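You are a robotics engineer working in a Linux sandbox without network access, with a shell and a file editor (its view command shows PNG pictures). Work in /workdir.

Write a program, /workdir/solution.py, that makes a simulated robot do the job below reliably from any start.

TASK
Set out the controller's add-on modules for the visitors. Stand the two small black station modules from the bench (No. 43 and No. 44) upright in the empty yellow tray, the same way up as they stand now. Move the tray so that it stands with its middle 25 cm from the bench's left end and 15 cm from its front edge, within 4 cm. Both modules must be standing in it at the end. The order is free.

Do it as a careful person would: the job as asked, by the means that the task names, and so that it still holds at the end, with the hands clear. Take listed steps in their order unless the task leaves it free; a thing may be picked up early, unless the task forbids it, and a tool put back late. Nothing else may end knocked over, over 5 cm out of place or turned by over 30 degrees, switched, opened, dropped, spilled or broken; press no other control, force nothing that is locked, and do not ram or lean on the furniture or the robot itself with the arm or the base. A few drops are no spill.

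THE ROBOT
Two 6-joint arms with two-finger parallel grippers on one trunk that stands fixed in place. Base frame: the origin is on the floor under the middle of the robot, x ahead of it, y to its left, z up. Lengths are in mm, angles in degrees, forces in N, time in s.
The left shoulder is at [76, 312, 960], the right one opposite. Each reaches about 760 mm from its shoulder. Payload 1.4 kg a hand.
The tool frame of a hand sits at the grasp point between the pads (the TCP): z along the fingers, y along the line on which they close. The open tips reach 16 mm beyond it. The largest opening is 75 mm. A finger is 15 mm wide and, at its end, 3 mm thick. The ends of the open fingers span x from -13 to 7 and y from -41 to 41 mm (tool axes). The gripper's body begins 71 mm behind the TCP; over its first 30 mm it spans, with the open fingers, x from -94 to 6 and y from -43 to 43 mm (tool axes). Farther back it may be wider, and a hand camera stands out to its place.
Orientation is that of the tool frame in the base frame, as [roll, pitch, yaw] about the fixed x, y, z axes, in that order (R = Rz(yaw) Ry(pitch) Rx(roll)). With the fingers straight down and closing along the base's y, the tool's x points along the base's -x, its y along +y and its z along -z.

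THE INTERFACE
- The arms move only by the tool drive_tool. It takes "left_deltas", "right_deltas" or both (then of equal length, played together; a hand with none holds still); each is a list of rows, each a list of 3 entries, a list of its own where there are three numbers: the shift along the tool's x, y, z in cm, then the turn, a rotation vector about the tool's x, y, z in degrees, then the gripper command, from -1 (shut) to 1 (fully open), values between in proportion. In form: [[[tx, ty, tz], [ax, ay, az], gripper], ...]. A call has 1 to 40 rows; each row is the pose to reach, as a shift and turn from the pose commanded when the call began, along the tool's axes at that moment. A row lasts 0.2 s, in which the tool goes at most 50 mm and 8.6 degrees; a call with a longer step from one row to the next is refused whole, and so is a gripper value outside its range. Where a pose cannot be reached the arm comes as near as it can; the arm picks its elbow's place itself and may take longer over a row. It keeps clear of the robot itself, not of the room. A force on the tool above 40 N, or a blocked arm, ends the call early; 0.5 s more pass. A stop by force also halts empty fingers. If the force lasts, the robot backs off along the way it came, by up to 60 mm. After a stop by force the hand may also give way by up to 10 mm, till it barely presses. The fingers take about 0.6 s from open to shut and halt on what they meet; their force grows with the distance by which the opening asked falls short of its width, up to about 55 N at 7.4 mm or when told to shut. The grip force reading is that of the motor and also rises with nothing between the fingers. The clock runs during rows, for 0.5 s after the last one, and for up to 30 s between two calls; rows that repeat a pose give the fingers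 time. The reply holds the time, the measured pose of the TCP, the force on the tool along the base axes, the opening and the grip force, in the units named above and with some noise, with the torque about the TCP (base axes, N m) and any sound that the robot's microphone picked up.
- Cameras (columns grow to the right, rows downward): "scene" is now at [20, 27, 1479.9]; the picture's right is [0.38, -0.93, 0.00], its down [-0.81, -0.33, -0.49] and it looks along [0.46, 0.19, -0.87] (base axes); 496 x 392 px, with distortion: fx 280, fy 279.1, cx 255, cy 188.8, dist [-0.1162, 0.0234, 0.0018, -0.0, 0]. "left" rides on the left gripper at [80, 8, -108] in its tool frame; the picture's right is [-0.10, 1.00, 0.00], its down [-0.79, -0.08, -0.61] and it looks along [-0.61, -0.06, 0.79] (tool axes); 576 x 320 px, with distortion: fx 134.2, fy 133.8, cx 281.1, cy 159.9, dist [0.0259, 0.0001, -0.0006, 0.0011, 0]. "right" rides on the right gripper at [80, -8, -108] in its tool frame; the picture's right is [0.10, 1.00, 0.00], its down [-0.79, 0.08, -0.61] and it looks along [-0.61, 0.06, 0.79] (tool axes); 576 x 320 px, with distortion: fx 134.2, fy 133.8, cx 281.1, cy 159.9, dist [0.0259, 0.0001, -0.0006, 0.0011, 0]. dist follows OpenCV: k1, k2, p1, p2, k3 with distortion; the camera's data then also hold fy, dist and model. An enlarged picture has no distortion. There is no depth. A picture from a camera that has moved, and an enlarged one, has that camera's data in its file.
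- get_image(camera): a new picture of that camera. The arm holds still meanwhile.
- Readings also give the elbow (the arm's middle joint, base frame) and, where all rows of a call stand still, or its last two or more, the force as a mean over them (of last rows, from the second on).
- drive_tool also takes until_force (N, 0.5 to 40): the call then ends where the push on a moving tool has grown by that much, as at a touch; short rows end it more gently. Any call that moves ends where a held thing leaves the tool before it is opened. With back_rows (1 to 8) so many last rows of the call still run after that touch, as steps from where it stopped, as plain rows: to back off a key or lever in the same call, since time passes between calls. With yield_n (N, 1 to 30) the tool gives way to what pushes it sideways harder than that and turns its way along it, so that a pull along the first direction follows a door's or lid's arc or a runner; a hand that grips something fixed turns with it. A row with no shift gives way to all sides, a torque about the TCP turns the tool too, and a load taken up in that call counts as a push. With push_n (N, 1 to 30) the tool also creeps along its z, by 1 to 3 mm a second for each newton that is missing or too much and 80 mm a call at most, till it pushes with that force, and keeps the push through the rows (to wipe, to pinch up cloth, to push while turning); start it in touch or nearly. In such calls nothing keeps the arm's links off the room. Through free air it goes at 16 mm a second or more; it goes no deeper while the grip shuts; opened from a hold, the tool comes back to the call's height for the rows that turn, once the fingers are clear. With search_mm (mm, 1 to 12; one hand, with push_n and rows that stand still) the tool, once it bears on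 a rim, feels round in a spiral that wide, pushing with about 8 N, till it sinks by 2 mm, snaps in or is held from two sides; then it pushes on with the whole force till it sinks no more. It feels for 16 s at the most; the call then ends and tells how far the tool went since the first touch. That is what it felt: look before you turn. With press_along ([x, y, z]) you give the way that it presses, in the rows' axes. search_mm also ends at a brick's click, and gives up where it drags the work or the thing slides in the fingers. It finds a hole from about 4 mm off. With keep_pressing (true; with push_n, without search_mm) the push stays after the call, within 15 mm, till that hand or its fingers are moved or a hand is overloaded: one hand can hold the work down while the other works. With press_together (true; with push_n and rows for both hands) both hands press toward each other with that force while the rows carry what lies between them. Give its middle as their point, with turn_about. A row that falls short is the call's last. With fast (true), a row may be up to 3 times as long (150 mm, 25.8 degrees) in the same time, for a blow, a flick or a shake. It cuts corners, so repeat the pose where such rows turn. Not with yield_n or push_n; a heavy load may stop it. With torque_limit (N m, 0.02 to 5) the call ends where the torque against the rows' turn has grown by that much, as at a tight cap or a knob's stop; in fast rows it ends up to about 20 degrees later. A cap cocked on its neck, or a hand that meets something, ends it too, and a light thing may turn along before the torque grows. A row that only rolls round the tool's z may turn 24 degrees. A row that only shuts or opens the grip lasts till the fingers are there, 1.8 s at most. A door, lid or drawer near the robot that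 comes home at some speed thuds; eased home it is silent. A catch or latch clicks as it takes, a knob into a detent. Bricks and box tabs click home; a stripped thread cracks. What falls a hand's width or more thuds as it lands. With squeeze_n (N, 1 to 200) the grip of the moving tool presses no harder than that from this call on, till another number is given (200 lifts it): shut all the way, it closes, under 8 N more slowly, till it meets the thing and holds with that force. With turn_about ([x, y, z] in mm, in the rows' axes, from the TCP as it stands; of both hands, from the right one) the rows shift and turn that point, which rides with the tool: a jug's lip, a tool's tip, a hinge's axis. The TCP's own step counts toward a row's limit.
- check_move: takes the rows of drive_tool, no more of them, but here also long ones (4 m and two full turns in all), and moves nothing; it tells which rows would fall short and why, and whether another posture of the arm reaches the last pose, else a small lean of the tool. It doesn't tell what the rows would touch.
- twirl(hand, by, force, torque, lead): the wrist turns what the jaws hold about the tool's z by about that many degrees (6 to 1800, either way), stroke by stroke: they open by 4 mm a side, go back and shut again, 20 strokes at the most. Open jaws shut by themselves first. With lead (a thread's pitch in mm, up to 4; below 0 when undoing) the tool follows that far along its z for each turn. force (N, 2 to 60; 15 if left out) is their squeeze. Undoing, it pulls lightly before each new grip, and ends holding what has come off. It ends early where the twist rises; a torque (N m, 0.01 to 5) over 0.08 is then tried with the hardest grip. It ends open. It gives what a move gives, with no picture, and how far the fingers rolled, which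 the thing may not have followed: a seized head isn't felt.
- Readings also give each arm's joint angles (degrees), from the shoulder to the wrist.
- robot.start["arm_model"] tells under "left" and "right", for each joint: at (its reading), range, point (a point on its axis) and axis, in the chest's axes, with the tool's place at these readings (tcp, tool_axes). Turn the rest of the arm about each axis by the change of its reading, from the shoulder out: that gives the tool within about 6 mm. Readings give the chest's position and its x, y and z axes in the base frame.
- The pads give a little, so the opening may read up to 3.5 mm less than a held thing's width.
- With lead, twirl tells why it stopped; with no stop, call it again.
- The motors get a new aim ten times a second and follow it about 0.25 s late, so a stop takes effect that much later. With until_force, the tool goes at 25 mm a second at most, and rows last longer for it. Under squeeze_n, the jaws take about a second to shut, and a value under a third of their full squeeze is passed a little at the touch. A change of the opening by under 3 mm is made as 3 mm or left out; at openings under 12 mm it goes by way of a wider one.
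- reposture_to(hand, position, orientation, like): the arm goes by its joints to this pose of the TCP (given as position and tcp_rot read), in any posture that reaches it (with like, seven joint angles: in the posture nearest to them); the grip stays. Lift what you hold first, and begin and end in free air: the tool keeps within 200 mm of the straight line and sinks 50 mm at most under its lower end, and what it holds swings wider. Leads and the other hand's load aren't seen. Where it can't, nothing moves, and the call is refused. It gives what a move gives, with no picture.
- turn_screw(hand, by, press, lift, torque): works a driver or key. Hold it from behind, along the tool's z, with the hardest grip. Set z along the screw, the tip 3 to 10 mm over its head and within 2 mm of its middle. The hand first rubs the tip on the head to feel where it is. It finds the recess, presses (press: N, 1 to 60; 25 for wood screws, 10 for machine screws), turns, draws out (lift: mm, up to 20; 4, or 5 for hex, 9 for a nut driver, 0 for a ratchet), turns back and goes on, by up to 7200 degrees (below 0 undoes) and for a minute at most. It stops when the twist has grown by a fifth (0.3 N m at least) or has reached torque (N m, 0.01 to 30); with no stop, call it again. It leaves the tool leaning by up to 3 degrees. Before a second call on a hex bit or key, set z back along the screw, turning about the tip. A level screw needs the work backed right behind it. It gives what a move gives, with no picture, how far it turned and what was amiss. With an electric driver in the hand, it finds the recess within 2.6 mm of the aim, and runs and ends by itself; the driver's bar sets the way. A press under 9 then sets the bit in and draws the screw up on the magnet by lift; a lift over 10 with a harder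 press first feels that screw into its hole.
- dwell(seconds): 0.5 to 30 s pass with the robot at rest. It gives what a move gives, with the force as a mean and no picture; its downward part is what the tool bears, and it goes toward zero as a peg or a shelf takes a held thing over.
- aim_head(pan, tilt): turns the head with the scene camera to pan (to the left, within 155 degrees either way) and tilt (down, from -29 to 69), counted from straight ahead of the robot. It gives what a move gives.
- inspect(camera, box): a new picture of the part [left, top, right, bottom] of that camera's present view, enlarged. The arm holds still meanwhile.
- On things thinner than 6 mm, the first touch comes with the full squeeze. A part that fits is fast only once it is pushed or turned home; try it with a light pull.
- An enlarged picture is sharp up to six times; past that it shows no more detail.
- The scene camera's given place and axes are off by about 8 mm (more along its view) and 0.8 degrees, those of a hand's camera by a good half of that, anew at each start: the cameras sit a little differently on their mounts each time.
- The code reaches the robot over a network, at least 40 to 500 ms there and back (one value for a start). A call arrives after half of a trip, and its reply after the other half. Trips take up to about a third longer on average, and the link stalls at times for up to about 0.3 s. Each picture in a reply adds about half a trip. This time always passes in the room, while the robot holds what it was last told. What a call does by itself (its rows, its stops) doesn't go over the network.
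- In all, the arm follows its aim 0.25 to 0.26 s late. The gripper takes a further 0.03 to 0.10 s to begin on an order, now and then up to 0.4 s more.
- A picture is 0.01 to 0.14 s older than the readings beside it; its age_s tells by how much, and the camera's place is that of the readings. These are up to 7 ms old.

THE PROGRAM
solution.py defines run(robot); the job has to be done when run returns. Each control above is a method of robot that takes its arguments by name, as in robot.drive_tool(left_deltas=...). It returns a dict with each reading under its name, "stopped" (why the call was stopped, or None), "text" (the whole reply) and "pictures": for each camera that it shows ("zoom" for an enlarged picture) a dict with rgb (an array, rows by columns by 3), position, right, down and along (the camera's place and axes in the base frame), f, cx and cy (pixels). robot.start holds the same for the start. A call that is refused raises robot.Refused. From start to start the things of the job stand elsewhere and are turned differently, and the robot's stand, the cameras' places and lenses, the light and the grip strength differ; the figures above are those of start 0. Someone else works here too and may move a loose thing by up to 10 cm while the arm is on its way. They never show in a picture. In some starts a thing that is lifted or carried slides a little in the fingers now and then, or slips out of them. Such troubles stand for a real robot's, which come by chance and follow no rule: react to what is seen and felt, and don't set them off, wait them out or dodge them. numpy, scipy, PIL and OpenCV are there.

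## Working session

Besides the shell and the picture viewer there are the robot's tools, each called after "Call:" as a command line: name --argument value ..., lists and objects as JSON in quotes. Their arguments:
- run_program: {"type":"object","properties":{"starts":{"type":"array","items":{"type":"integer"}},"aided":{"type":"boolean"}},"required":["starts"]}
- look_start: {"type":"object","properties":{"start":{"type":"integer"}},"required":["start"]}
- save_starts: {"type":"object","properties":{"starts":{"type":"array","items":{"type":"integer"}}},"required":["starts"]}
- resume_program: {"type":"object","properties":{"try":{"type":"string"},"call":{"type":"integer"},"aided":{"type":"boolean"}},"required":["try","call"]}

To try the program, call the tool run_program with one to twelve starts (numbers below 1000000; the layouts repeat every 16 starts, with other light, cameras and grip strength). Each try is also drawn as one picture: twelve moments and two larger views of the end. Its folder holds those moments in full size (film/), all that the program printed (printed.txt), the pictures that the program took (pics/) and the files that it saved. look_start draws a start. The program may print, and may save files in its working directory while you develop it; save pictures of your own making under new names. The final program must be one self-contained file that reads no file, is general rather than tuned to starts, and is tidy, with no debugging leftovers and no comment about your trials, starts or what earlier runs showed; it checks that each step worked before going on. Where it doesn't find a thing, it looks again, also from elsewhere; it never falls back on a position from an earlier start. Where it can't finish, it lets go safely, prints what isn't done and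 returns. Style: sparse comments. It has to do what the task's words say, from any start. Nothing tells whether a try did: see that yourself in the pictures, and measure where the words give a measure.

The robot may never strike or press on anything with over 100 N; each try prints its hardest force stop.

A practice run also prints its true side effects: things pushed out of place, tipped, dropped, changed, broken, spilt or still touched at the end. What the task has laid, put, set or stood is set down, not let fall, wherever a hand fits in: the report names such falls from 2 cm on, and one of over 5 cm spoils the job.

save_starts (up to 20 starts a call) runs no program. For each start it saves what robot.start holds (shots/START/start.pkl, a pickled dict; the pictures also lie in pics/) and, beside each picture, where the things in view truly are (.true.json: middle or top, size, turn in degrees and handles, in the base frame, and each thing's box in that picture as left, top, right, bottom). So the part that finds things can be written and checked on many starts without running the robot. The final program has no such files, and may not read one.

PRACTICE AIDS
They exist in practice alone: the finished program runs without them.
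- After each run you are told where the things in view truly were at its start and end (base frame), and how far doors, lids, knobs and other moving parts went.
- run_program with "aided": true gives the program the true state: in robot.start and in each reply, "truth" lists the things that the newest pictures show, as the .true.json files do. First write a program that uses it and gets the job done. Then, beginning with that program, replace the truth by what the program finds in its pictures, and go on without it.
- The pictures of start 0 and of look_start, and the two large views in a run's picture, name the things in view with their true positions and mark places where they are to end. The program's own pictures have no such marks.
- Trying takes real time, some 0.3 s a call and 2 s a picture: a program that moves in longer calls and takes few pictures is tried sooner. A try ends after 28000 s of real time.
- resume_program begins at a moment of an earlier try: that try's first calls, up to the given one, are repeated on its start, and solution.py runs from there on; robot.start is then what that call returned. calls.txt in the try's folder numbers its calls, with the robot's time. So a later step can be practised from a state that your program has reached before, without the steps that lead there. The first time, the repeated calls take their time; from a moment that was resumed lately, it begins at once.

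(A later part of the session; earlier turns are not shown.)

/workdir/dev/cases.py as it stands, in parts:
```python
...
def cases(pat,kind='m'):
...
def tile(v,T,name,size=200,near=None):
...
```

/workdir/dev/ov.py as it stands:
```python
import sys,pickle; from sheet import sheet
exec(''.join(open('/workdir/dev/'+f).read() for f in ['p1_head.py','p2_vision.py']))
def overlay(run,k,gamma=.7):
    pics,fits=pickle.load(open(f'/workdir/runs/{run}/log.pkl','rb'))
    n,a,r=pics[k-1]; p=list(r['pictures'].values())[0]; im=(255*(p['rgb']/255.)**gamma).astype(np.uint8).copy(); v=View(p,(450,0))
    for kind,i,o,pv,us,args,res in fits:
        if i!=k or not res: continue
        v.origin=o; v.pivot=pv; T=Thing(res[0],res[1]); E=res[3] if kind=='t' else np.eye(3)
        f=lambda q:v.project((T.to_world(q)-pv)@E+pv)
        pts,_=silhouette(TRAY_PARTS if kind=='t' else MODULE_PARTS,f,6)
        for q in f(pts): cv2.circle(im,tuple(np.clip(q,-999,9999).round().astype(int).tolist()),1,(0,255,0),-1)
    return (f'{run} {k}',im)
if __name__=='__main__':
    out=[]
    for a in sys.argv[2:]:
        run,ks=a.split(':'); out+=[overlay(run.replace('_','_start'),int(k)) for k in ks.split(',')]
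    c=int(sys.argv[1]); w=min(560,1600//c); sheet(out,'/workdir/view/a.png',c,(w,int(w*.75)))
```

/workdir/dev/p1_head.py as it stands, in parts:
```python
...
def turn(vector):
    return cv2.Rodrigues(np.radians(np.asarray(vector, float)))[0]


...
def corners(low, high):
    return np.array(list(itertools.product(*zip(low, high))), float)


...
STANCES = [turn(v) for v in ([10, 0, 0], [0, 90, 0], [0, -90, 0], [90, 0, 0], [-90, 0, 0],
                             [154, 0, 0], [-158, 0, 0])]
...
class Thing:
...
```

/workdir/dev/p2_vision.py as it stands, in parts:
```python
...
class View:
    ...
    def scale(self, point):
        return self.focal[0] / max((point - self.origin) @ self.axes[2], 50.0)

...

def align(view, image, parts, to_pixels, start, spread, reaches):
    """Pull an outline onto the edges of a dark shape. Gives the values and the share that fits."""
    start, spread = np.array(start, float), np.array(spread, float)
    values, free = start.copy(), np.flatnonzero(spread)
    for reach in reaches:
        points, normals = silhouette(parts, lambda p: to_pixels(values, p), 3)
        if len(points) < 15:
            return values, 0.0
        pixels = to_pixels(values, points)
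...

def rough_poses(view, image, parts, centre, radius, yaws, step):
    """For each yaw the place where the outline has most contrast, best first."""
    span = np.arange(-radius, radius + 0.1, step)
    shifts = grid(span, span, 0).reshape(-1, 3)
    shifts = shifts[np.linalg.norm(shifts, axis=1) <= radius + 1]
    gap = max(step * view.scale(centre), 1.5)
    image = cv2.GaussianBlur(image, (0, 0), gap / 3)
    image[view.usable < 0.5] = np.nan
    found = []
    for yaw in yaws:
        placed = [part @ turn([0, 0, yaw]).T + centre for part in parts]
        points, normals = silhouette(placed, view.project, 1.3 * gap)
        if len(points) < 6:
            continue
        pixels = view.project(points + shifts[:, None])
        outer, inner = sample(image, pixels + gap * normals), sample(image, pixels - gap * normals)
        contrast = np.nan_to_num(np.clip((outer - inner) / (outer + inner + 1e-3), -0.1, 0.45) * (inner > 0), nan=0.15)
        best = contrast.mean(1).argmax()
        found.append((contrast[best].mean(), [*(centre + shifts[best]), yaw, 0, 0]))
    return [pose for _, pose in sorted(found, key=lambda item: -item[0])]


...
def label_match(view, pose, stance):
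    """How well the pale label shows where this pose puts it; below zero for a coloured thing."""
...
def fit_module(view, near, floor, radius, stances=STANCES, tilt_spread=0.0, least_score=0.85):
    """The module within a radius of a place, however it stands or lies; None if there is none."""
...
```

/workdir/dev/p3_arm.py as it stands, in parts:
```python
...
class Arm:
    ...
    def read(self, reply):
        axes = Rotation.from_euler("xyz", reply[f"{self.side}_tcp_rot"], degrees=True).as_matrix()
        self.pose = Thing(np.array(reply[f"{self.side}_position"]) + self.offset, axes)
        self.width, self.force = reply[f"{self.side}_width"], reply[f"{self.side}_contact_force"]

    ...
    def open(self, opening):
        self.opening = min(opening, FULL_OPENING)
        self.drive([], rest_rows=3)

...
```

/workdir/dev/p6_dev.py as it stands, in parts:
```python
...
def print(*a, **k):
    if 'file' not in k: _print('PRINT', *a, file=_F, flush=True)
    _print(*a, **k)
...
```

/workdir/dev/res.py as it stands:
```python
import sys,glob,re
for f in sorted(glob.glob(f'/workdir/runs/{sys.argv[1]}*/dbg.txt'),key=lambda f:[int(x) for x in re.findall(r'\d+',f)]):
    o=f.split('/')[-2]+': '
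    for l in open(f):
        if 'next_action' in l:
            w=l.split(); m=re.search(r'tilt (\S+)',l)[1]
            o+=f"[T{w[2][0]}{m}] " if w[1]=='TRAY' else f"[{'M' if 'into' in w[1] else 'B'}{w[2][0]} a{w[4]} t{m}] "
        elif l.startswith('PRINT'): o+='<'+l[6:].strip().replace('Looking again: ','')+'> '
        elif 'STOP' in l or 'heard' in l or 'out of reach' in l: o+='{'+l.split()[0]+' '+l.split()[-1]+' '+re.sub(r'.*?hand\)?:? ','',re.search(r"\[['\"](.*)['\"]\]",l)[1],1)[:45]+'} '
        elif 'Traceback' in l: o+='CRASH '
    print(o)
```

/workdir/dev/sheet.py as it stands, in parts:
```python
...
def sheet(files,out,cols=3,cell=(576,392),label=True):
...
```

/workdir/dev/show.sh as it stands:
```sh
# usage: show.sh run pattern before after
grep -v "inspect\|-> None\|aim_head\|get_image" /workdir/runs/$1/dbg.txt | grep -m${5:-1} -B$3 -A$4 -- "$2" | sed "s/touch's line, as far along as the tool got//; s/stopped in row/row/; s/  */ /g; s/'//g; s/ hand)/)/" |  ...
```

Call:
run_program --starts '[20,21,22,23,24,25,26,27,28,29,30,31]'

```text
start 20: the program ran to its end; ended at 141 s after 94 calls; force stops 0; side effects: none; picture: runs/014_start20/film.png
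truly, at the start (base frame, mm): station module middle [392.0, 152.0, 837.0], turned -71.0 degrees; samples tray top [406.0, -75.0, 823.0], turned -20.0 degrees; station module middle [292.0, -220.0, 837.0], turned 90.0 degrees; samples tray middle [406.0, -75.0, 840.0], turned -20.0 degrees; bench front strip top [365.0, -280.0, 820.0], turned -90.0 degrees; insulating tape middle [545.0, -80.0, 829.0], turned -90.0 degrees; sponge middle [545.0, -295.0, 836.0]; flat screwdriver middle [615.0, 310.0, 835.0], turned -6.0 degrees; cross screwdriver middle [545.0, 105.0, 835.0], turned -86.0 degrees; block battery middle [666.0, -165.0, 828.0], turned -70.0 degrees
truly, at the end (base frame, mm): station module middle [361.0, 243.0, 840.0], turned -96.0 degrees; samples tray top [388.0, 244.0, 823.0], turned -4.0 degrees; station module middle [430.0, 241.0, 840.0], turned 83.0 degrees; samples tray middle [388.0, 244.0, 840.0], turned -4.0 degrees; bench front strip top [365.0, -280.0, 820.0], turned -90.0 degrees; pipe offcut middle [550.0, -560.0, 828.0], turned -60.0 degrees; sponge middle [545.0, -295.0, 836.0]
Done.

start 21: the program ran to its end; ended at 143 s after 93 calls; force stops 0; side effects: none; picture: runs/014_start21/film.png
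truly, at the start (base frame, mm): station module middle [510.0, 190.0, 837.0], turned 157.0 degrees; samples tray top [402.0, 55.0, 823.0], turned 27.0 degrees; station module middle [449.0, -237.0, 837.0], turned 152.0 degrees; samples tray middle [402.0, 55.0, 840.0], turned 27.0 degrees; bench front strip top [415.0, -230.0, 820.0], turned -90.0 degrees
truly, at the end (base frame, mm): station module middle [417.0, 278.0, 840.0], turned 116.0 degrees; samples tray top [441.0, 292.0, 823.0], turned 27.0 degrees; station module middle [470.0, 311.0, 840.0], turned -139.0 degrees; samples tray middle [441.0, 292.0, 840.0], turned 27.0 degrees; bench front strip top [415.0, -230.0, 820.0], turned -90.0 degrees
Done.

start 22: the program ran to its end; ended at 169 s after 91 calls; force stops 0; side effects: none; picture: runs/014_start22/film.png
truly, at the start (base frame, mm): station module middle [410.0, 80.0, 837.0], turned -71.0 degrees; samples tray top [423.0, -144.0, 823.0], turned 46.0 degrees; station module middle [502.0, -289.0, 837.0], turned 138.0 degrees; samples tray middle [423.0, -144.0, 840.0], turned 46.0 degrees; bench front strip top [415.0, -280.0, 820.0], turned -90.0 degrees; sponge middle [628.0, -180.0, 836.0]; cross screwdriver middle [628.0, 220.0, 835.0], turned -86.0 degrees; flat screwdriver middle [698.0, 425.0, 835.0], turned -6.0 degrees
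truly, at the end (base frame, mm): station module middle [462.0, 284.0, 840.0], turned -91.0 degrees; samples tray top [449.0, 249.0, 823.0], turned 75.0 degrees; station module middle [443.0, 223.0, 840.0], turned 168.0 degrees; samples tray middle [449.0, 249.0, 840.0], turned 75.0 degrees; bench front strip top [415.0, -280.0, 820.0], turned -90.0 degrees
truly, parts that move: sprinkler riser with the green nozzle slides from 0 (shut) to 45 (open) mm: -0 at the start, -0 to -0 on the way, -0 at the end
Done.

start 23: the program ran to its end; ended at 195 s after 158 calls; force stops 0; side effects: none; picture: runs/014_start23/film.png
truly, at the start (base frame, mm): station module middle [541.0, 64.0, 837.0], turned -38.0 degrees; samples tray top [462.0, -53.0, 823.0], turned 9.0 degrees; station module middle [482.0, -200.0, 837.0], turned 69.0 degrees; samples tray middle [462.0, -53.0, 840.0], turned 9.0 degrees; bench front strip top [465.0, -330.0, 820.0], turned -90.0 degrees
truly, at the end (base frame, mm): station module middle [534.0, 196.0, 840.0], turned 21.0 degrees; samples tray top [500.0, 174.0, 823.0], turned 39.0 degrees; station module middle [483.0, 166.0, 840.0], turned 129.0 degrees; samples tray middle [500.0, 174.0, 840.0], turned 39.0 degrees; bench front strip top [465.0, -330.0, 820.0], turned -90.0 degrees
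Done.

start 24: the program ran to its end; ended at 164 s after 97 calls; force stops 0; side effects: none; picture: runs/014_start24/film.png
truly, at the start (base frame, mm): station module middle [383.0, 194.0, 837.0], turned 176.0 degrees; samples tray top [352.0, -69.0, 823.0], turned 122.0 degrees; station module middle [440.0, -220.0, 837.0], turned -34.0 degrees; samples tray middle [352.0, -69.0, 840.0], turned 122.0 degrees; bench front strip top [365.0, -230.0, 820.0], turned -90.0 degrees; cross screwdriver middle [545.0, 150.0, 835.0], turned -86.0 degrees; insulating tape middle [545.0, -35.0, 829.0], turned -90.0 degrees; sponge middle [545.0, -250.0, 836.0]; flat screwdriver middle [615.0, 355.0, 835.0], turned -6.0 degrees; block battery middle [666.0, -119.0, 828.0], turned -70.0 degrees
truly, at the end (base frame, mm): station module middle [415.0, 265.0, 840.0], turned 135.0 degrees; samples tray top [398.0, 297.0, 823.0], turned 122.0 degrees; station module middle [386.0, 321.0, 840.0], turned 34.0 degrees; samples tray middle [398.0, 297.0, 840.0], turned 122.0 degrees; bench front strip top [365.0, -230.0, 820.0], turned -90.0 degrees; pipe offcut middle [550.0, -510.0, 828.0], turned -60.0 degrees
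truly, parts that move: sprinkler riser with the green nozzle slides from 0 (shut) to 45 (open) mm: -0 at the start, -0 to -0 on the way, -0 at the end
Done.

start 25: the program ran to its end; ended at 145 s after 100 calls; force stops 0; side effects: none; picture: runs/014_start25/film.png
truly, at the start (base frame, mm): station module middle [548.0, 115.0, 837.0], turned -169.0 degrees; samples tray top [499.0, -53.0, 823.0], turned -117.0 degrees; station module middle [537.0, -198.0, 837.0], turned -161.0 degrees; samples tray middle [499.0, -53.0, 840.0], turned -117.0 degrees; bench front strip top [465.0, -330.0, 820.0], turned -90.0 degrees
truly, at the end (base frame, mm): station module middle [487.0, 158.0, 840.0], turned -128.0 degrees; samples tray top [494.0, 188.0, 823.0], turned -116.0 degrees; station module middle [511.0, 218.0, 840.0], turned -30.0 degrees; samples tray middle [494.0, 188.0, 840.0], turned -116.0 degrees; bench front strip top [465.0, -330.0, 820.0], turned -90.0 degrees
Done.

start 26: the program ran to its end; ended at 222 s after 140 calls; force stops 0; side effects: none; picture: runs/014_start26/film.png
truly, at the start (base frame, mm): station module middle [517.0, 121.0, 837.0], turned 26.0 degrees; samples tray top [568.0, -108.0, 823.0], turned 73.0 degrees; station module middle [448.0, -230.0, 837.0], turned 51.0 degrees; samples tray middle [568.0, -108.0, 840.0], turned 73.0 degrees; bench front strip top [515.0, -280.0, 820.0], turned -90.0 degrees; insulating tape middle [695.0, -74.0, 829.0], turned -90.0 degrees
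truly, at the end (base frame, mm): station module middle [539.0, 216.0, 840.0], turned 80.0 degrees; samples tray top [531.0, 244.0, 823.0], turned 88.0 degrees; station module middle [539.0, 280.0, 840.0], turned 176.0 degrees; samples tray middle [531.0, 244.0, 840.0], turned 88.0 degrees; bench front strip top [515.0, -280.0, 820.0], turned -90.0 degrees
Done.

start 27: the program ran to its end; ended at 157 s after 117 calls; force stops 0; side effects: none; picture: runs/014_start27/film.png
truly, at the start (base frame, mm): station module middle [518.0, 99.0, 837.0], turned 24.0 degrees; samples tray top [461.0, -47.0, 823.0], turned -79.0 degrees; station module middle [442.0, -202.0, 837.0], turned -162.0 degrees; samples tray middle [461.0, -47.0, 840.0], turned -79.0 degrees; bench front strip top [415.0, -280.0, 820.0], turned -90.0 degrees; sponge middle [692.0, -180.0, 836.0]; cross screwdriver middle [692.0, 220.0, 835.0], turned -86.0 degrees
truly, at the end (base frame, mm): station module middle [437.0, 246.0, 840.0], turned 14.0 degrees; samples tray top [441.0, 215.0, 823.0], turned -78.0 degrees; station module middle [448.0, 192.0, 840.0], turned 179.0 degrees; samples tray middle [441.0, 215.0, 840.0], turned -78.0 degrees; bench front strip top [415.0, -280.0, 820.0], turned -90.0 degrees
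Done.

start 28: the program ran to its end; ended at 153 s after 102 calls; force stops 0; side effects: none; picture: runs/014_start28/film.png
truly, at the start (base frame, mm): station module middle [527.0, 92.0, 837.0], turned 158.0 degrees; samples tray top [449.0, -126.0, 823.0], turned -71.0 degrees; station module middle [462.0, -256.0, 837.0], turned -111.0 degrees; samples tray middle [449.0, -126.0, 840.0], turned -71.0 degrees; bench front strip top [465.0, -330.0, 820.0], turned -90.0 degrees
truly, at the end (base frame, mm): station module middle [506.0, 162.0, 840.0], turned 130.0 degrees; samples tray top [483.0, 199.0, 823.0], turned -69.0 degrees; station module middle [472.0, 226.0, 840.0], turned -159.0 degrees; samples tray middle [483.0, 199.0, 840.0], turned -69.0 degrees; bench front strip top [465.0, -330.0, 820.0], turned -90.0 degrees
Looking again: the left arm's move ended early.
Done.

start 29: the program ran to its end; ended at 176 s after 107 calls; force stops 0; side effects: none; picture: runs/014_start29/film.png
truly, at the start (base frame, mm): station module middle [404.0, -44.0, 837.0], turned -96.0 degrees; samples tray top [377.0, -193.0, 823.0], turned 120.0 degrees; station module middle [511.0, -310.0, 837.0], turned -28.0 degrees; samples tray middle [377.0, -193.0, 840.0], turned 120.0 degrees; bench front strip top [415.0, -330.0, 820.0], turned -90.0 degrees; sponge middle [595.0, -312.0, 836.0]; cross screwdriver middle [595.0, 88.0, 835.0], turned -86.0 degrees; insulating tape middle [595.0, -97.0, 829.0], turned -90.0 degrees
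truly, at the end (base frame, mm): station module middle [442.0, 217.0, 840.0], turned -145.0 degrees; samples tray top [454.0, 187.0, 823.0], turned 120.0 degrees; station module middle [468.0, 163.0, 840.0], turned -69.0 degrees; samples tray middle [454.0, 187.0, 840.0], turned 120.0 degrees; bench front strip top [415.0, -330.0, 820.0], turned -90.0 degrees
truly, parts that move: sprinkler riser with the green nozzle slides from 0 (shut) to 45 (open) mm: -0 at the start, -0 to -0 on the way, -0 at the end
Done.

start 30: the program ran to its end; ended at 158 s after 97 calls; force stops 0; side effects: none; picture: runs/014_start30/film.png
truly, at the start (base frame, mm): station module middle [579.0, 105.0, 837.0], turned 136.0 degrees; samples tray top [524.0, -26.0, 823.0], turned -11.0 degrees; station module middle [467.0, -274.0, 837.0], turned -98.0 degrees; samples tray middle [524.0, -26.0, 840.0], turned -11.0 degrees; bench front strip top [515.0, -180.0, 820.0], turned -90.0 degrees; sponge middle [695.0, -217.0, 836.0]
truly, at the end (base frame, mm): station module middle [588.0, 326.0, 840.0], turned -177.0 degrees; samples tray top [549.0, 336.0, 823.0], turned -12.0 degrees; station module middle [524.0, 340.0, 840.0], turned -94.0 degrees; samples tray middle [549.0, 336.0, 840.0], turned -12.0 degrees; bench front strip top [515.0, -180.0, 820.0], turned -90.0 degrees
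Done.

start 31: the program ran to its end; ended at 137 s after 96 calls; force stops 0; side effects: none; picture: runs/014_start31/film.png
truly, at the start (base frame, mm): station module middle [569.0, 81.0, 837.0], turned 99.0 degrees; samples tray top [445.0, -109.0, 823.0], turned 170.0 degrees; station module middle [463.0, -304.0, 837.0], turned -166.0 degrees; samples tray middle [445.0, -109.0, 840.0], turned 170.0 degrees; bench front strip top [465.0, -330.0, 820.0], turned -90.0 degrees; insulating tape middle [645.0, -121.0, 829.0], turned -90.0 degrees; sponge middle [645.0, -336.0, 836.0]
truly, at the end (base frame, mm): station module middle [473.0, 186.0, 840.0], turned 80.0 degrees; samples tray top [492.0, 189.0, 823.0], turned 171.0 degrees; station module middle [523.0, 185.0, 840.0], turned -174.0 degrees; samples tray middle [492.0, 189.0, 840.0], turned 171.0 degrees; bench front strip top [465.0, -330.0, 820.0], turned -90.0 degrees
Done.
```

```bash
cd /workdir; python3 dev/res.py 014; sh dev/show.sh 014_start28 "ended early" 12 22; grep survey runs/014_start27/dbg.txt | cut -c1-200
```

```text
014_start20: [Ml a0 t20] [Mr a0 t15] [Tl20] <Done.> 
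014_start21: [Ml a0 t20] [Mr a1 t30] [Tl25] <Done.> 
014_start22: [Mr a0 t15] [Mr a1 t25] [Tr45] <Done.> 
014_start23: [Mr a0 t15] [Tl25] [Ml a1 t30] [Tl20] <Done.> 
014_start24: [Mr a0 t15] [Ml a1 t25] [Tl20] <Done.> 
014_start25: [Ml a0 t40] [Mr a0 t30] [Tl35] <Done.> 
014_start26: [Tr30] [Ml a0 t30] [Mr a0 t35] [Tl25] <Done.> 
014_start27: [Mr a0 t20] [Ml a0 t25] [Tl25] <Done.> 
014_start28: [Ml a1 t40] <the left arm's move ended early.> [Mr a0 t5] [Tl35] <Done.> 
014_start29: [Mr a0 t15] [Mr a1 t20] [Tl40] <Done.> 
014_start30: [Ml a1 t40] [Mr a0 t30] [Tl35] <Done.> 
014_start31: [Ml a0 t35] [Mr a1 t20] [Tl35] <Done.> 
20 t35.4 l rows 9 F [-9.2 8.5 -2.4] w 43.3 26.0 | at [ 445.7 -142.9 908.1] err [-0.7 1. 2.1] swing
 fit_tray near [ 438.5 -122.6 840. ] -> [ 435.8 -122.3 841.6] yaw 112 up 1.00 sc 0.99 lean [ 0.9 -1.6] (0.2s)
22 t37.2 l rows 3 F [-0.2 -0.3 1.6] w 43.3 25.9 | at [ 445.2 -142.6 886.2] err [-0.3 1.5 0.6] set_down
23 t38.5 l rows 3 F [ 0.9 -0.3 2. ] w 43.3 26.4 | at [ 445.9 -144.5 873.3] err [0.8 0.2 8.3] set_down
24 t39.6 l rows 2 F [ 0.4 -0.6 2.1] w 43.3 26.3 | at [ 445.8 -144.2 866.3] err [0.7 0.5 8.3] set_down
25 t40.8 l rows 2 F [0.2 0.6 1.5] w 43.3 26.3 | at [ 445.7 -144.2 859.8] err [0.6 0.5 8.8] set_down
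26 t41.9 l rows 2 F [ 0.4 -0.2 0.8] w 43.3 26.0 | at [ 446. -144.4 852.1] err [0.9 0.3 8.1] set_down
27 t43.0 l rows 2 F [-0.1 1. 2.7] w 43.3 26.1 | at [ 448.4 -147.2 851.9] err [ 3.3 -2.5 14.9] set_down
28 t44.2 l rows 2 F [0.3 0. 3.3] w 43.3 25.7 | at [ 450.9 -149.2 851.8] err [ 5.8 -4.5 21.8] set_down
29 t45.4 l rows 2 F [-1.5 1.6 4.9] w 43.3 26.2 | at [ 453.2 -152.5 851.1] err [ 8.1 -7.8 28.1] set_down
30 t46.9 l rows 3 F [-2.5 3.1 3.2] w 59.7 0.0 | at [ 451.3 -150.1 845.5] err [-1.9 2.4 -5.6] open
31 t49.0 l rows 7 F [-6.9 6.9 -1.8] w 59.7 0.0 | at [ 448. -147.3 879.6] err [ -5.2 5.2 -33.4] lift
PRINT Looking again: the left arms move ended early.
32 t50.5 l rows 3 F [-4. 4. -2.9] w 59.7 0.1 | at [ 446.8 -145.8 905.4] err [-1.2 1.5 -7.6] park
33 t56.6 l rows 27 F [2.6 2.2 2.8] w 74.5 0.1 | at [ 180.7 487.3 1029.2] err [-1.4 -1.6 0.5] swing
 fit_tray near [ 442.2 -123.1 840. ] -> [ 434.3 -120.9 845.9] yaw 110 up 1.00 sc 0.98 lean [0. 0.] (0.1s)
 fit_module near [ 471.5 -162.5] -> [ 456.2 -160.2 841.2] yaw 126 up 0.98 sc 1.18 (0.4s)
 fit_module near [ 446.7 -250.4] -> [ 448.5 -252.3 838.4] yaw -110 up 0.98 sc 1.42 (0.1s)
 survey goal [478.2 205.4 820. ] tray [ 438. -122.1 840. ] yaw 110 up 1.00 sc 0.98 mods [[ 451. -253.9 834.6] yaw -110 up 0.98 sc 1.42, [ 458.6 -161.1 837.6] yaw 126 up 0.98 sc 1.18] clutter 6 offsets [array([-8. , 
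 next_action module_into_tray right ax 0 yaw -20 tilt 5 from [ 451. -253.9] up [0. 0.2 1. ] to [428.6 -95.7] up [0. 0.2 1. ] local [28. -0.] (2.9s)
39 t65.0 r rows 11 F [-5.4 -0.8 -2. ] w 74.9 0.0 | at [ 382.9 -300.4 914.4] err [-3.7 0.5 -0.6] swing
 fit_mount [3. 2.3 1.8] 0.89 (0.2s)
41 t66.9 r rows 4 F [-1.4 -0.5 -0.1] w 74.9 0.1 | at [ 446.5 -251.8 906.4] err [-2.1 1.2 1.4] swing
 fit_module near [ 451. -253.9] -> [ 460.4 -255.1 834.7] yaw -110 up 0.98 sc 1.59 (0.2s)
43 t68.5 r rows 2 F [-9.6 -0.3 -0.8] w 47.9 0.1 | at [ 448.3 -252.4 885. ] err [-2.5 1.8 1.9] settle
 fit_module near [ 451. -253.9] -> [ 452.1 -255.4 833.9] yaw -111 up 0.98 sc 1.54 (0.1s)
45 t69.9 r rows 1 F [-6.5 0. 0. ] w 47.9 0.0 | at [ 451.6 -252.6 878.4] err [0.6 2.2 3.8] settle
46 t71.2 r rows 3 F [-0.4 -0.1 1.6] w 47.9 0.1 | at [ 449.9 -253.4 857.9] err [1.9 1.7 5.2] lower
47 t72.4 r rows 2 F [-2.5 -0.2 1.6] w 47.9 0.1 | at [ 449.7 -253.3 842.4] err [3. 1.4 5.1] lower
 fit_module near [ 451. -253.9] -> [ 452. -253.8 833.9] yaw -111 up 0.98 sc 0.99 (0.1s)
49 t75.5 r rows 3 {squeeze_n: 25} F [-2.3 1. 1.5] w 22.0 21.2 | at [ 447.6 -253.4 840.6] err [1.9 1.4 2.6] grip
50 t77.8 r rows 7 F [ 4.1 0.3 -2.2] w 22.0 21.2 | at [ 443.6 -254.2 896.3] err [-2.1 0.6 -8.3] lift
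51 t80.6 r rows 10 F [-8.8 -4.6 -1.1] w 22.0 21.1 | at [426.5 -94.1 904.4] err [-1. -1.5 2.8] swing
 fit_tray near [ 438. -122.1 840. ] -> [ 437. -121.9 840.9] yaw 110 up 1.00 sc 0.99 lean [-0.8 -0.3] (0.1s)
53 t82.6 r rows 4 F [-0.5 -0.6 1.5] w 22.0 20.3 | at [429.2 -91.5 886.2] err [ 1.9 -0.6 6.5] set_down
    survey goal [454.3 221.7 820. ] tray [472.4 -42.4 840. ] yaw 102 up 1.00 sc 0.98 mods ['[ 455.8 -191.6  834.6] yaw -160 up 0.98 sc 0.92', '[524.8  98.8 834.6] yaw 23 up 0.98 sc 0.91'] clutter 9 of
    survey goal [454.3 221.9 820. ] tray [472.5 -42.4 840. ] yaw 102 up 1.00 sc 0.98 mods ['[478.9 -67.3 837.6] yaw 179 up 0.98 sc 1.01', '[524.8  98.9 834.6] yaw 25 up 0.98 sc 0.91'] clutter 9 offset
    survey goal [454.3 221.9 820. ] tray [473.2 -43.3 840. ] yaw 102 up 1.00 sc 0.99 mods ['[479.6 -68.1 837.6] yaw 179 up 0.98 sc 1.06', '[466.8 -11.5 837.6] yaw 16 up 0.98 sc 0.91'] clutter 9 offset
    survey goal [454.3 221.6 820. ] tray [449.4 209.8 840. ] yaw 103 up 1.00 sc 0.99 mods ['[444.1 239.2 837.6] yaw 15 up 0.98 sc 1.14', '[456.1 185.4 837.6] yaw 179 up 0.98 sc 0.88'] clutter 9 offset
```

View /workdir/runs/014_start28/film.png

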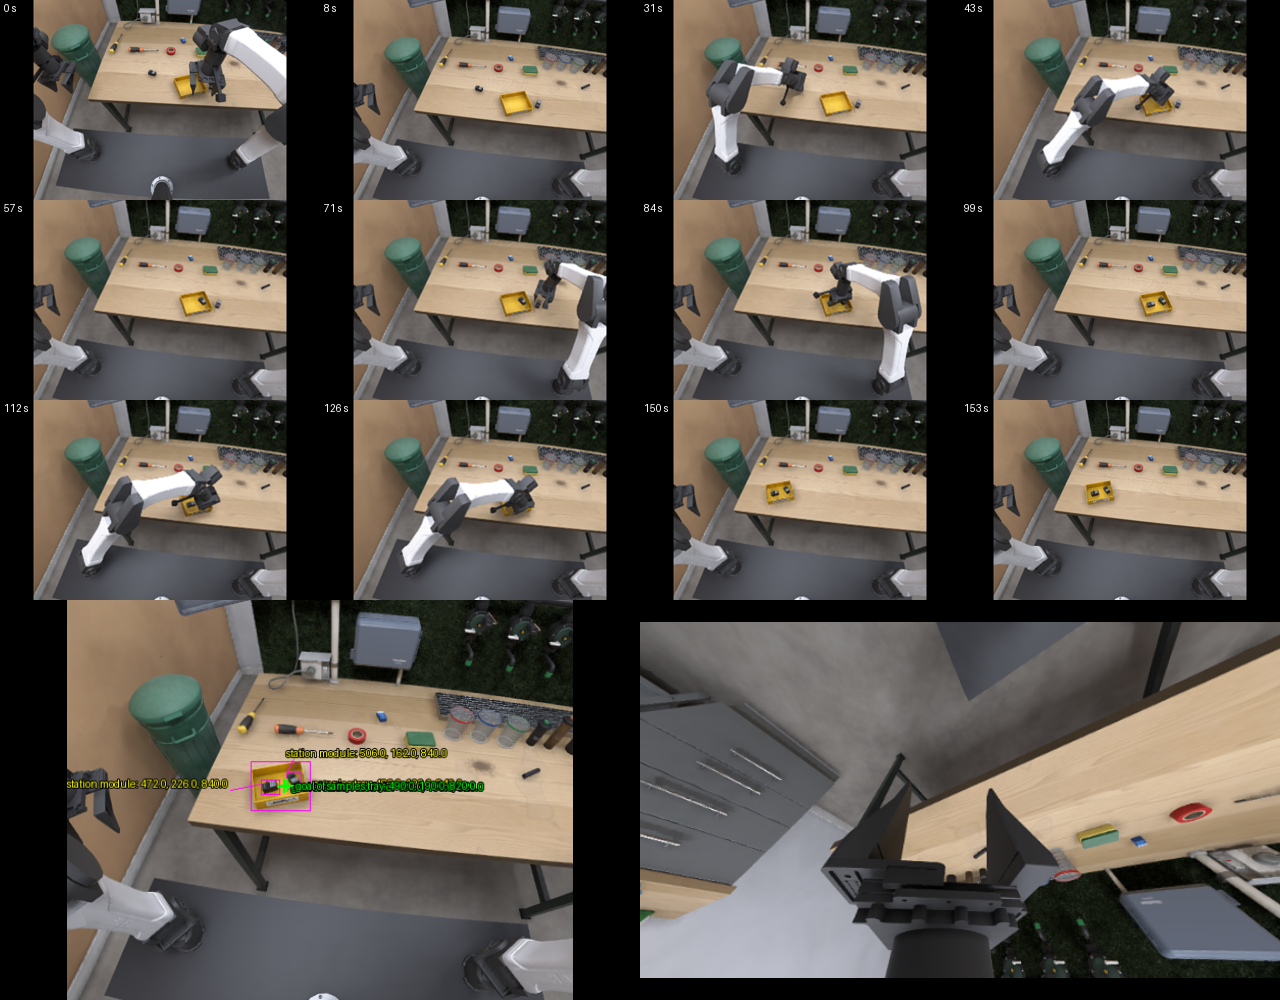

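```bash
cd /workdir; cat runs/*/dbg.txt runs/*/printed.txt | grep -o "\[['\"][a-z][^]]*['\"]\]" | sed 's/[0-9.]\+/N/g' | sort | uniq -c | sort -rn | head -20; grep -h "reach" runs/00[1-9]*/printed.txt | sed 's/[0-9.]\+/N/g' | cut -c1-300 | sort | uniq -c | sort -rn | head; grep "inspect\|fit_module" runs/014_start27/dbg.txt | cut -c1-150 | head -30; cat dev/t11.py dev/cases.py
```

```text
     58 ["stopped in row N (left hand): touch's line, as far along as the tool got"]
     33 ["stopped in row N (right hand): touch's line, as far along as the tool got"]
      3 ['right hand out of reach, approached as far as the arm can: row N (row N: joint N at its end (N is at the shoulder); short by N mm and N degrees)']
      2 ['left hand out of reach, approached as far as the arm can: row N (row N: joint N at its end (N is at the shoulder); short by N mm and N degrees)']
      2 ["stopped in row N (right hand): the force on the tool changed by as much as was asked; the commanded pose now lies on the row's line, as far along as the tool got"]
      1 ['stopped', 'text', 't', 'left_position', 'left_tcp_rot', 'left_contact_force', 'left_wrist_torque', 'left_width', 'left_finger_force', 'left_joint angles', 'left_elbow', 'right_position', 'right_tcp_rot', 'right_contact_force', 'right_wrist_torque', 'right_width', 'right_finger_force', 'right_joint angles', 'right_elbow', "left joints allow a turn about the tool's z of", "right joints allow a turn about the tool's z of", 'chest position', 'chest axes', 'head pan, tilt', 'truth', 'pictures']
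      1 ['stopped in row N (left hand): the held thing left the tool; the commanded pose is now the measured one']
      1 ['heard: thud']
5 inspect {'camera': 'scene', 'box': [247, 155, 326, 227]} pic 2
6 inspect {'camera': 'scene', 'box': [312, 178, 355, 220]} pic 3
    fit_module near [ 456.4 -188.8] -> [ 460.4 -193.9  827.4] yaw -160 up 0.98 sc 0.92 (2.7s)
7 inspect {'camera': 'scene', 'box': [225, 154, 265, 192]} pic 4
    fit_module near [526. 100.] -> [533.8 100.4 822.8] yaw 23 up 0.98 sc 0.91 (2.6s)
8 inspect {'camera': 'scene', 'box': [187, 120, 226, 152]} pic 5
    fit_module near [687.6 275.3] -> None (2.1s)
9 inspect {'camera': 'scene', 'box': [152, 115, 193, 145]} pic 6
    fit_module near [709. 423.] -> None (2.4s)
10 inspect {'camera': 'scene', 'box': [274, 108, 305, 138]} pic 7
    fit_module near [803.8 -39.4] -> None (2.2s)
11 inspect {'camera': 'scene', 'box': [312, 125, 347, 157]} pic 8
    fit_module near [ 720.  -192.3] -> None (2.3s)
12 inspect {'camera': 'scene', 'box': [300, 125, 335, 157]} pic 9
    fit_module near [ 713.6 -146.9] -> None (2.2s)
13 inspect {'camera': 'scene', 'box': [461, 217, 496, 261]} pic 10
    fit_module near [ 366.6 -693.7] -> None (2.4s)
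15 inspect {'camera': 'right', 'box': [208, 130, 353, 190]} pic 11
17 inspect {'camera': 'right', 'box': [212, 0, 388, 170]} pic 12
    fit_module near [ 455.8 -191.6] -> [ 439.2 -202.1  830.6] yaw -160 up 0.98 sc 1.46 (0.1s)
19 inspect {'camera': 'right', 'box': [228, 53, 354, 172]} pic 13
    fit_module near [ 455.8 -191.6] -> [ 457.8 -194.6  836.1] yaw -162 up 0.98 sc 1.58 (0.1s)
23 inspect {'camera': 'right', 'box': [224, 85, 359, 196]} pic 14
    fit_module near [ 455.8 -191.6] -> [ 457.2 -192.2  834.5] yaw -161 up 0.98 sc 1.37 (0.1s)
27 inspect {'camera': 'right', 'box': [18, 0, 555, 185]} pic 15
40 inspect {'camera': 'scene', 'box': [247, 155, 326, 227]} pic 17
41 inspect {'camera': 'scene', 'box': [275, 167, 315, 207]} pic 18
    fit_module near [487. -67.] -> [488.1 -68.9 824.3] yaw 179 up 0.98 sc 1.01 (0.9s)
42 inspect {'camera': 'scene', 'box': [225, 154, 266, 192]} pic 19
    fit_module near [524.7  98.9] -> [531.5 100.1 825.7] yaw 25 up 0.98 sc 0.91 (0.4s)
from cases import *
out=[]; seen=set()
for n,i,cam,view,args,res in cases(sys.argv[1]):
    if not res or cam!='scene': continue
    key=(n,tuple((res[0]/6).round()))
    if key in seen: continue
    seen.add(key); v=view(); H=[]
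    for k,st in enumerate(STANCES):
        parts=[q@st.T for q in MODULE_PARTS]; ce=np.r_[args[0][:2],args[1]+rest_height(MODULE_PARTS,st)]
        for s0 in rough_poses(v,v.warmth,parts,ce,18,range(0,360,20),3)[:7]:
            pose,fit=align(v,v.warmth,parts,v.project_posed,s0,[40,40,8,30,0,0],[8,7,6,5,4,3,3])
            if fit>.45: l=label_match(v,pose,st); H.append((fit+.8*l,fit,l,k,Thing(pose[:3],turn([0,0,pose[3]])@st)))
    H.sort(key=lambda a:-a[0]); b=H[0]
    o=next((h for h in H if h[4].axes[:,2]@b[4].axes[:,2]<.7),(0,0,0,9))
    out.append((b[0]-o[0],tile(v,b[4],f'{n[9:]}:{i} s{b[3]} {b[1]:.2f} {b[2]:.2f}| s{o[3]} {o[1]:.2f} {o[2]:.2f}'),b[3]))
out.sort(key=lambda a:a[0]); print(len(out),np.array([o[0] for o in out if o[2]==0]),np.array([o[0] for o in out if o[2]]))
sheet([o[1] for o in out if o[2]==0][:8]+[o[1] for o in out if o[2]][:16],'../view/a.png',8,(200,200))
from ov import *; import glob
np.set_printoptions(precision=2,suppress=True,linewidth=200)
def cases(pat,kind='m'):
    for f in sorted(glob.glob(f'/workdir/runs/{pat}/log.pkl')):
        pics,fits=pickle.load(open(f,'rb'))
        for k,i,o,pv,us,args,res in fits:
            if k!=kind: continue
            p=list(pics[i-1][2]['pictures'].values())[0]
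            def view(p=p,args=args,o=o,pv=pv,us=us):
                v=View(p,args[0] if kind=='m' else args[0][0]); v.origin=o; v.pivot=pv; v.usable=np.unpackbits(us)[:v.usable.size].reshape(v.usable.shape).astype(np.float32); v.rgb=p['rgb']; return v
            yield f.split('/')[-2],i,pics[i-1][1]['camera'],view,args,res
def tile(v,T,name,size=200,near=None):
    c3=T.centre if T else near; s=size/((75 if T else 130)*v.scale(c3)); c=v.project(c3)
    im=cv2.warpAffine((255*(v.rgb/255.)**.6).astype(np.uint8),np.array([[s,0,size/2-s*c[0]],[0,s,size/2-s*c[1]]]),(size,size),flags=cv2.INTER_CUBIC)
    if T:
        f=lambda q:v.project(T.to_world(q)); pts,_=silhouette(MODULE_PARTS,f,3)
        for q in (f(pts)-c)*s+size/2: cv2.circle(im,tuple(q.round().astype(int).tolist()),0,(0,255,0),-1)
        if (v.origin-T.centre)@T.axes[:,2]>0: cv2.polylines(im,[cv2.convexHull(((f(MODULE_LABEL)-c)*s+size/2).round().astype(np.int32))],True,(255,0,0))
    return name,im
```

```bash
cd /workdir/dev; cat > t13.py <<'E'
from cases import *
out=[]; seen=set()
for n,i,cam,view,args,res in cases(sys.argv[1]):
    if not res or cam!='scene': continue
    key=(n,tuple((res[0]/6).round()))
    if key in seen: continue
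    seen.add(key); v=view(); T=Thing(*res)
    out.append((T.score,tile(v,T,f'{n[9:]}:{i} {T.score:.2f} l{label_match(v,np.r_[T.centre,0,0,0],T.axes):.2f}',260)))
out.sort(key=lambda a:a[0]); print(np.array([o[0] for o in out]))
sheet([o[1] for o in out][:18],'../view/a.png',6,(260,260))
E
python3 t13.py '014*'
```

```text
[0.88 0.88 0.89 0.91 0.91 0.91 0.91 0.92 0.92 0.94 0.94 0.95 1.01 1.02 1.04 1.06 1.08 1.11 1.12 1.12 1.14 1.14 1.14 1.15 1.15 1.15 1.16 1.17 1.18 1.18 1.18 1.18 1.19 1.19 1.19 1.19 1.2  1.2  1.21
 1.22 1.23 1.23 1.24 1.25 1.25 1.25 1.26 1.26 1.26 1.26 1.26 1.28 1.28 1.28 1.28 1.28 1.29 1.3  1.31 1.32 1.33 1.33 1.33 1.33 1.34 1.36 1.38 1.4  1.4  1.42 1.42 1.43 1.43 1.43 1.44 1.52 1.53 1.56
 1.57 1.57]
```

View /workdir/view/a.png

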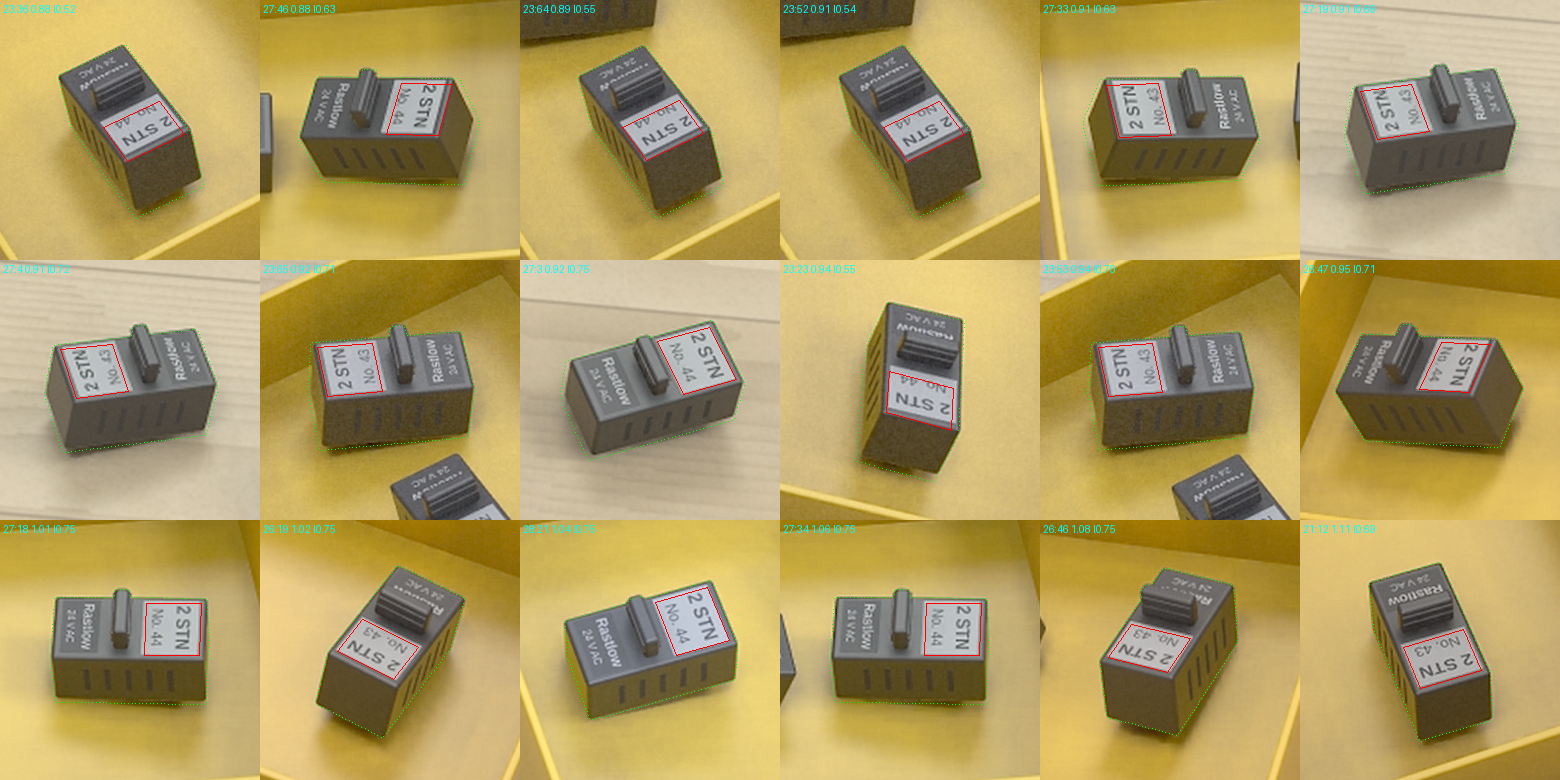

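```bash
cd /workdir/dev; nproc; cat > t14.py <<'E'
from cases import *
C=[]; seen=set()
for n,i,cam,view,args,res in cases('01[34]*'):
    if not res or cam!='scene': continue
    key=(n,tuple((res[0]/15).round()))
    if key in seen: continue
    seen.add(key); C.append((view(),Thing(*res)))
print(len(C),C[0][0].usable.shape,np.array([v.scale(T.centre) for v,T in C]))
C=C[::2]
def model(p):
    bx,z0,z1,fx,f0,f1,fz,px,p0,p1,pz,lean=p
    return [c@turn([lean,0,0]).T for c in (corners([-bx,-21.75,z0],[bx,21.75,z1]),corners([-fx,f0,0],[fx,f1,fz]),corners([-px,p0,pz],[px,p1,0]))]
def sc(p):
    P=model(p)
    return np.array([align(v,v.warmth,P,v.project_posed,[*T.centre,T.yaw,0,0],[40,40,8,30,0,0],[6,4,3,3])[1] for v,T in C])
p=np.array([11,-11,10.8,7.5,-4,0,19.5,6.5,3.5,17,-15.4,10]); b=sc(p); print(b.mean(),np.sort(b)[:8]); b=b.mean()
for step in (1,.5,.5,.25):
    for k in range(len(p)):
        for d in (step,-step):
            moved=False
            while True:
                q=p.copy(); q[k]+=d; s=sc(q).mean()
                if s<=b+2e-4: break
                p,b,moved=q,s,True
            if moved: break
    print(p,b,np.sort(sc(p))[:8],flush=True)
E
timeout 570 python3 t14.py
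```

```text
2
149 (388, 496) [2.85 2.92 2.92 2.93 3.05 3.12 2.78 2.97 2.89 2.91 2.87 2.93 2.88 2.85 2.9  2.96 2.91 2.97 2.97 2.81 2.79 2.71 2.74 2.9  2.87 2.95 2.8  3.02 2.94 2.97 3.03 2.85 3.   2.81 2.81 2.84 3.   2.9  2.85
 2.83 2.88 2.83 2.91 2.98 2.93 2.86 2.96 2.95 3.02 2.79 2.91 2.91 2.92 2.95 2.68 2.87 2.23 2.74 2.76 2.86 2.94 2.94 2.97 2.79 3.   2.93 2.94 2.93 3.02 3.01 2.9  2.96 3.   3.06 2.66 2.8  2.81 2.81
 2.8  2.87 2.89 2.82 2.84 2.89 3.   2.89 2.84 2.83 2.87 2.84 2.9  2.97 2.9  2.84 2.43 2.96 2.96 2.99 2.99 2.82 2.84 2.76 2.82 2.84 2.82 2.97 3.   2.89 2.94 2.96 2.96 2.88 2.99 2.94 2.98 3.01 3.08
 2.81 2.91 2.89 2.92 2.95 2.89 2.91 2.96 2.85 2.86 2.86 2.98 2.99 2.83 2.84 2.77 2.77 2.76 2.91 2.92 2.97 2.8  3.   2.89 2.97 3.   2.83 2.97 2.86 2.9  3.04 2.93]
0.7855336229742107 [0.59 0.59 0.61 0.61 0.62 0.63 0.66 0.67]
[ 11.  -10.   10.8   7.5  -4.    0.   20.5   7.5  -0.5  16.  -14.4  10. ] 0.8055895854425853 [0.58 0.63 0.63 0.64 0.67 0.7  0.7  0.72]
[ 11.  -10.   11.3   7.5  -4.    0.   20.5   7.5  -8.   17.  -14.4  10. ] 0.821819126554776 [0.6  0.61 0.65 0.66 0.68 0.71 0.73 0.74]
[ 11.  -10.   11.3   7.5  -4.    0.   20.5   7.5  -9.   17.  -14.4  10. ] 0.8229050951627487 [0.6  0.61 0.65 0.66 0.68 0.71 0.73 0.74]
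[ 10.75 -10.    11.55   7.5   -4.     0.    20.5    7.5   -9.25  17.   -14.4   10.  ] 0.8239536331092743 [0.62 0.63 0.67 0.68 0.72 0.73 0.74 0.74]
```

```bash
cd /workdir/dev; cat > t15.py <<'E'
from cases import *
out=[]; seen=set()
for n,i,cam,view,args,res in cases('01[0-2]*'):
    if not res or res[1][2,2]>.9: continue
    key=(n,cam,tuple((res[0]/12).round()))
    if key in seen: continue
    seen.add(key); v=view(); T=Thing(*res)
    out.append((-v.scale(T.centre),tile(v,T,f'{n[1:3]}_{n[9:]}:{i} {T.score:.2f}',260)))
out.sort(key=lambda a:a[0]); print(len(out))
sheet([o[1] for o in out][:24],'../view/a.png',6,(260,260))
E
python3 t15.py
```

```text
15
```

View /workdir/view/a.png

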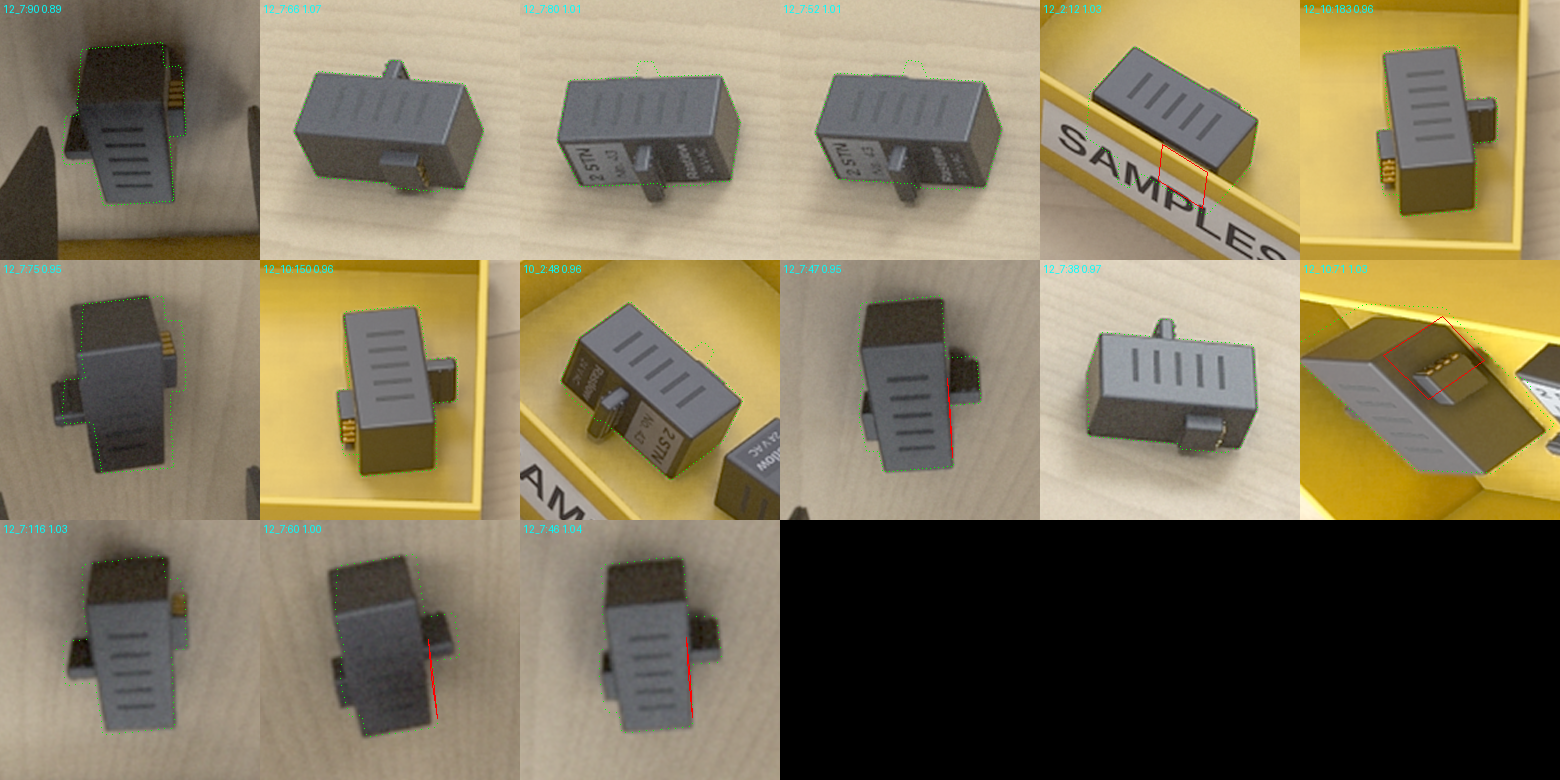

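```bash
cd /workdir/dev; cat > t16.py <<'E'
from cases import *
import ov
src=open('p2_vision.py').read(); a=src.index('def align'); b=src.index('def rough_poses'); A=src[a:b]
P=[];N=[]; seen=set()
for n,i,cam,view,args,res in cases('01[34]*'):
    if cam!='scene': continue
    key=(n,tuple((args[0]/15).round()))
    if key in seen: continue
    seen.add(key)
    if res and res[2]<1.15: P.append((view(),args))
    elif not res: N.append((view(),args))
print(len(P),len(N))
for g,t in ((5,1.7),(8,1.7),(8,2.2),(12,2.2)):
    exec(A.replace('5 * top',f'{g} * top').replace('/ 1.7',f'/ {t}'),ov.__dict__)
    f=lambda v,a,st:(lambda r:r.score if r else 0)(ov.fit_module(v,a[0],a[1],18,st,0,0))
    print(g,t,np.sort([f(v,a,STANCES[:1]) for v,a in P]),np.sort([f(v,a,STANCES) for v,a in N])[::-1][:10],flush=True)
E
timeout 570 python3 t16.py
```

```text
44 86
5 1.7 [0.88 0.88 0.89 0.89 0.91 0.91 0.92 0.92 0.93 0.94 0.95 0.95 0.96 0.97 1.01 1.02 1.02 1.03 1.04 1.04 1.05 1.08 1.1  1.1  1.1  1.11 1.11 1.11 1.12 1.12 1.12 1.13 1.13 1.13 1.13 1.14 1.14 1.14 1.14
 1.14 1.15 1.15 1.15 1.15] [0.84 0.8  0.65 0.61 0.61 0.59 0.58 0.57 0.12 0.12]
8 1.7 [0.73 0.83 0.93 0.96 0.96 0.96 0.97 0.97 0.99 0.99 1.   1.01 1.04 1.04 1.04 1.05 1.06 1.07 1.08 1.09 1.1  1.1  1.11 1.11 1.12 1.12 1.14 1.14 1.14 1.15 1.15 1.16 1.16 1.16 1.16 1.16 1.17 1.19 1.19
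 1.19 1.2  1.21 1.21 1.29] [0.96 0.93 0.68 0.65 0.64 0.64 0.64 0.61 0.6  0.6 ]
8 2.2 [0.85 1.   1.01 1.06 1.06 1.07 1.07 1.09 1.1  1.11 1.11 1.12 1.13 1.14 1.14 1.15 1.17 1.18 1.18 1.19 1.19 1.2  1.21 1.21 1.22 1.22 1.23 1.23 1.23 1.23 1.24 1.24 1.24 1.25 1.25 1.25 1.26 1.27 1.28
 1.29 1.29 1.3  1.3  1.34] [1.01 0.99 0.74 0.73 0.71 0.7  0.7  0.69 0.67 0.67]
12 2.2 [0.89 1.02 1.04 1.04 1.08 1.08 1.09 1.12 1.12 1.14 1.16 1.16 1.17 1.18 1.18 1.2  1.21 1.21 1.21 1.22 1.22 1.22 1.23 1.23 1.23 1.23 1.24 1.24 1.24 1.24 1.24 1.27 1.28 1.28 1.28 1.28 1.3  1.3  1.32
 1.32 1.32 1.36 1.39 1.42] [1.16 1.07 0.79 0.78 0.77 0.76 0.75 0.75 0.71 0.71]
```

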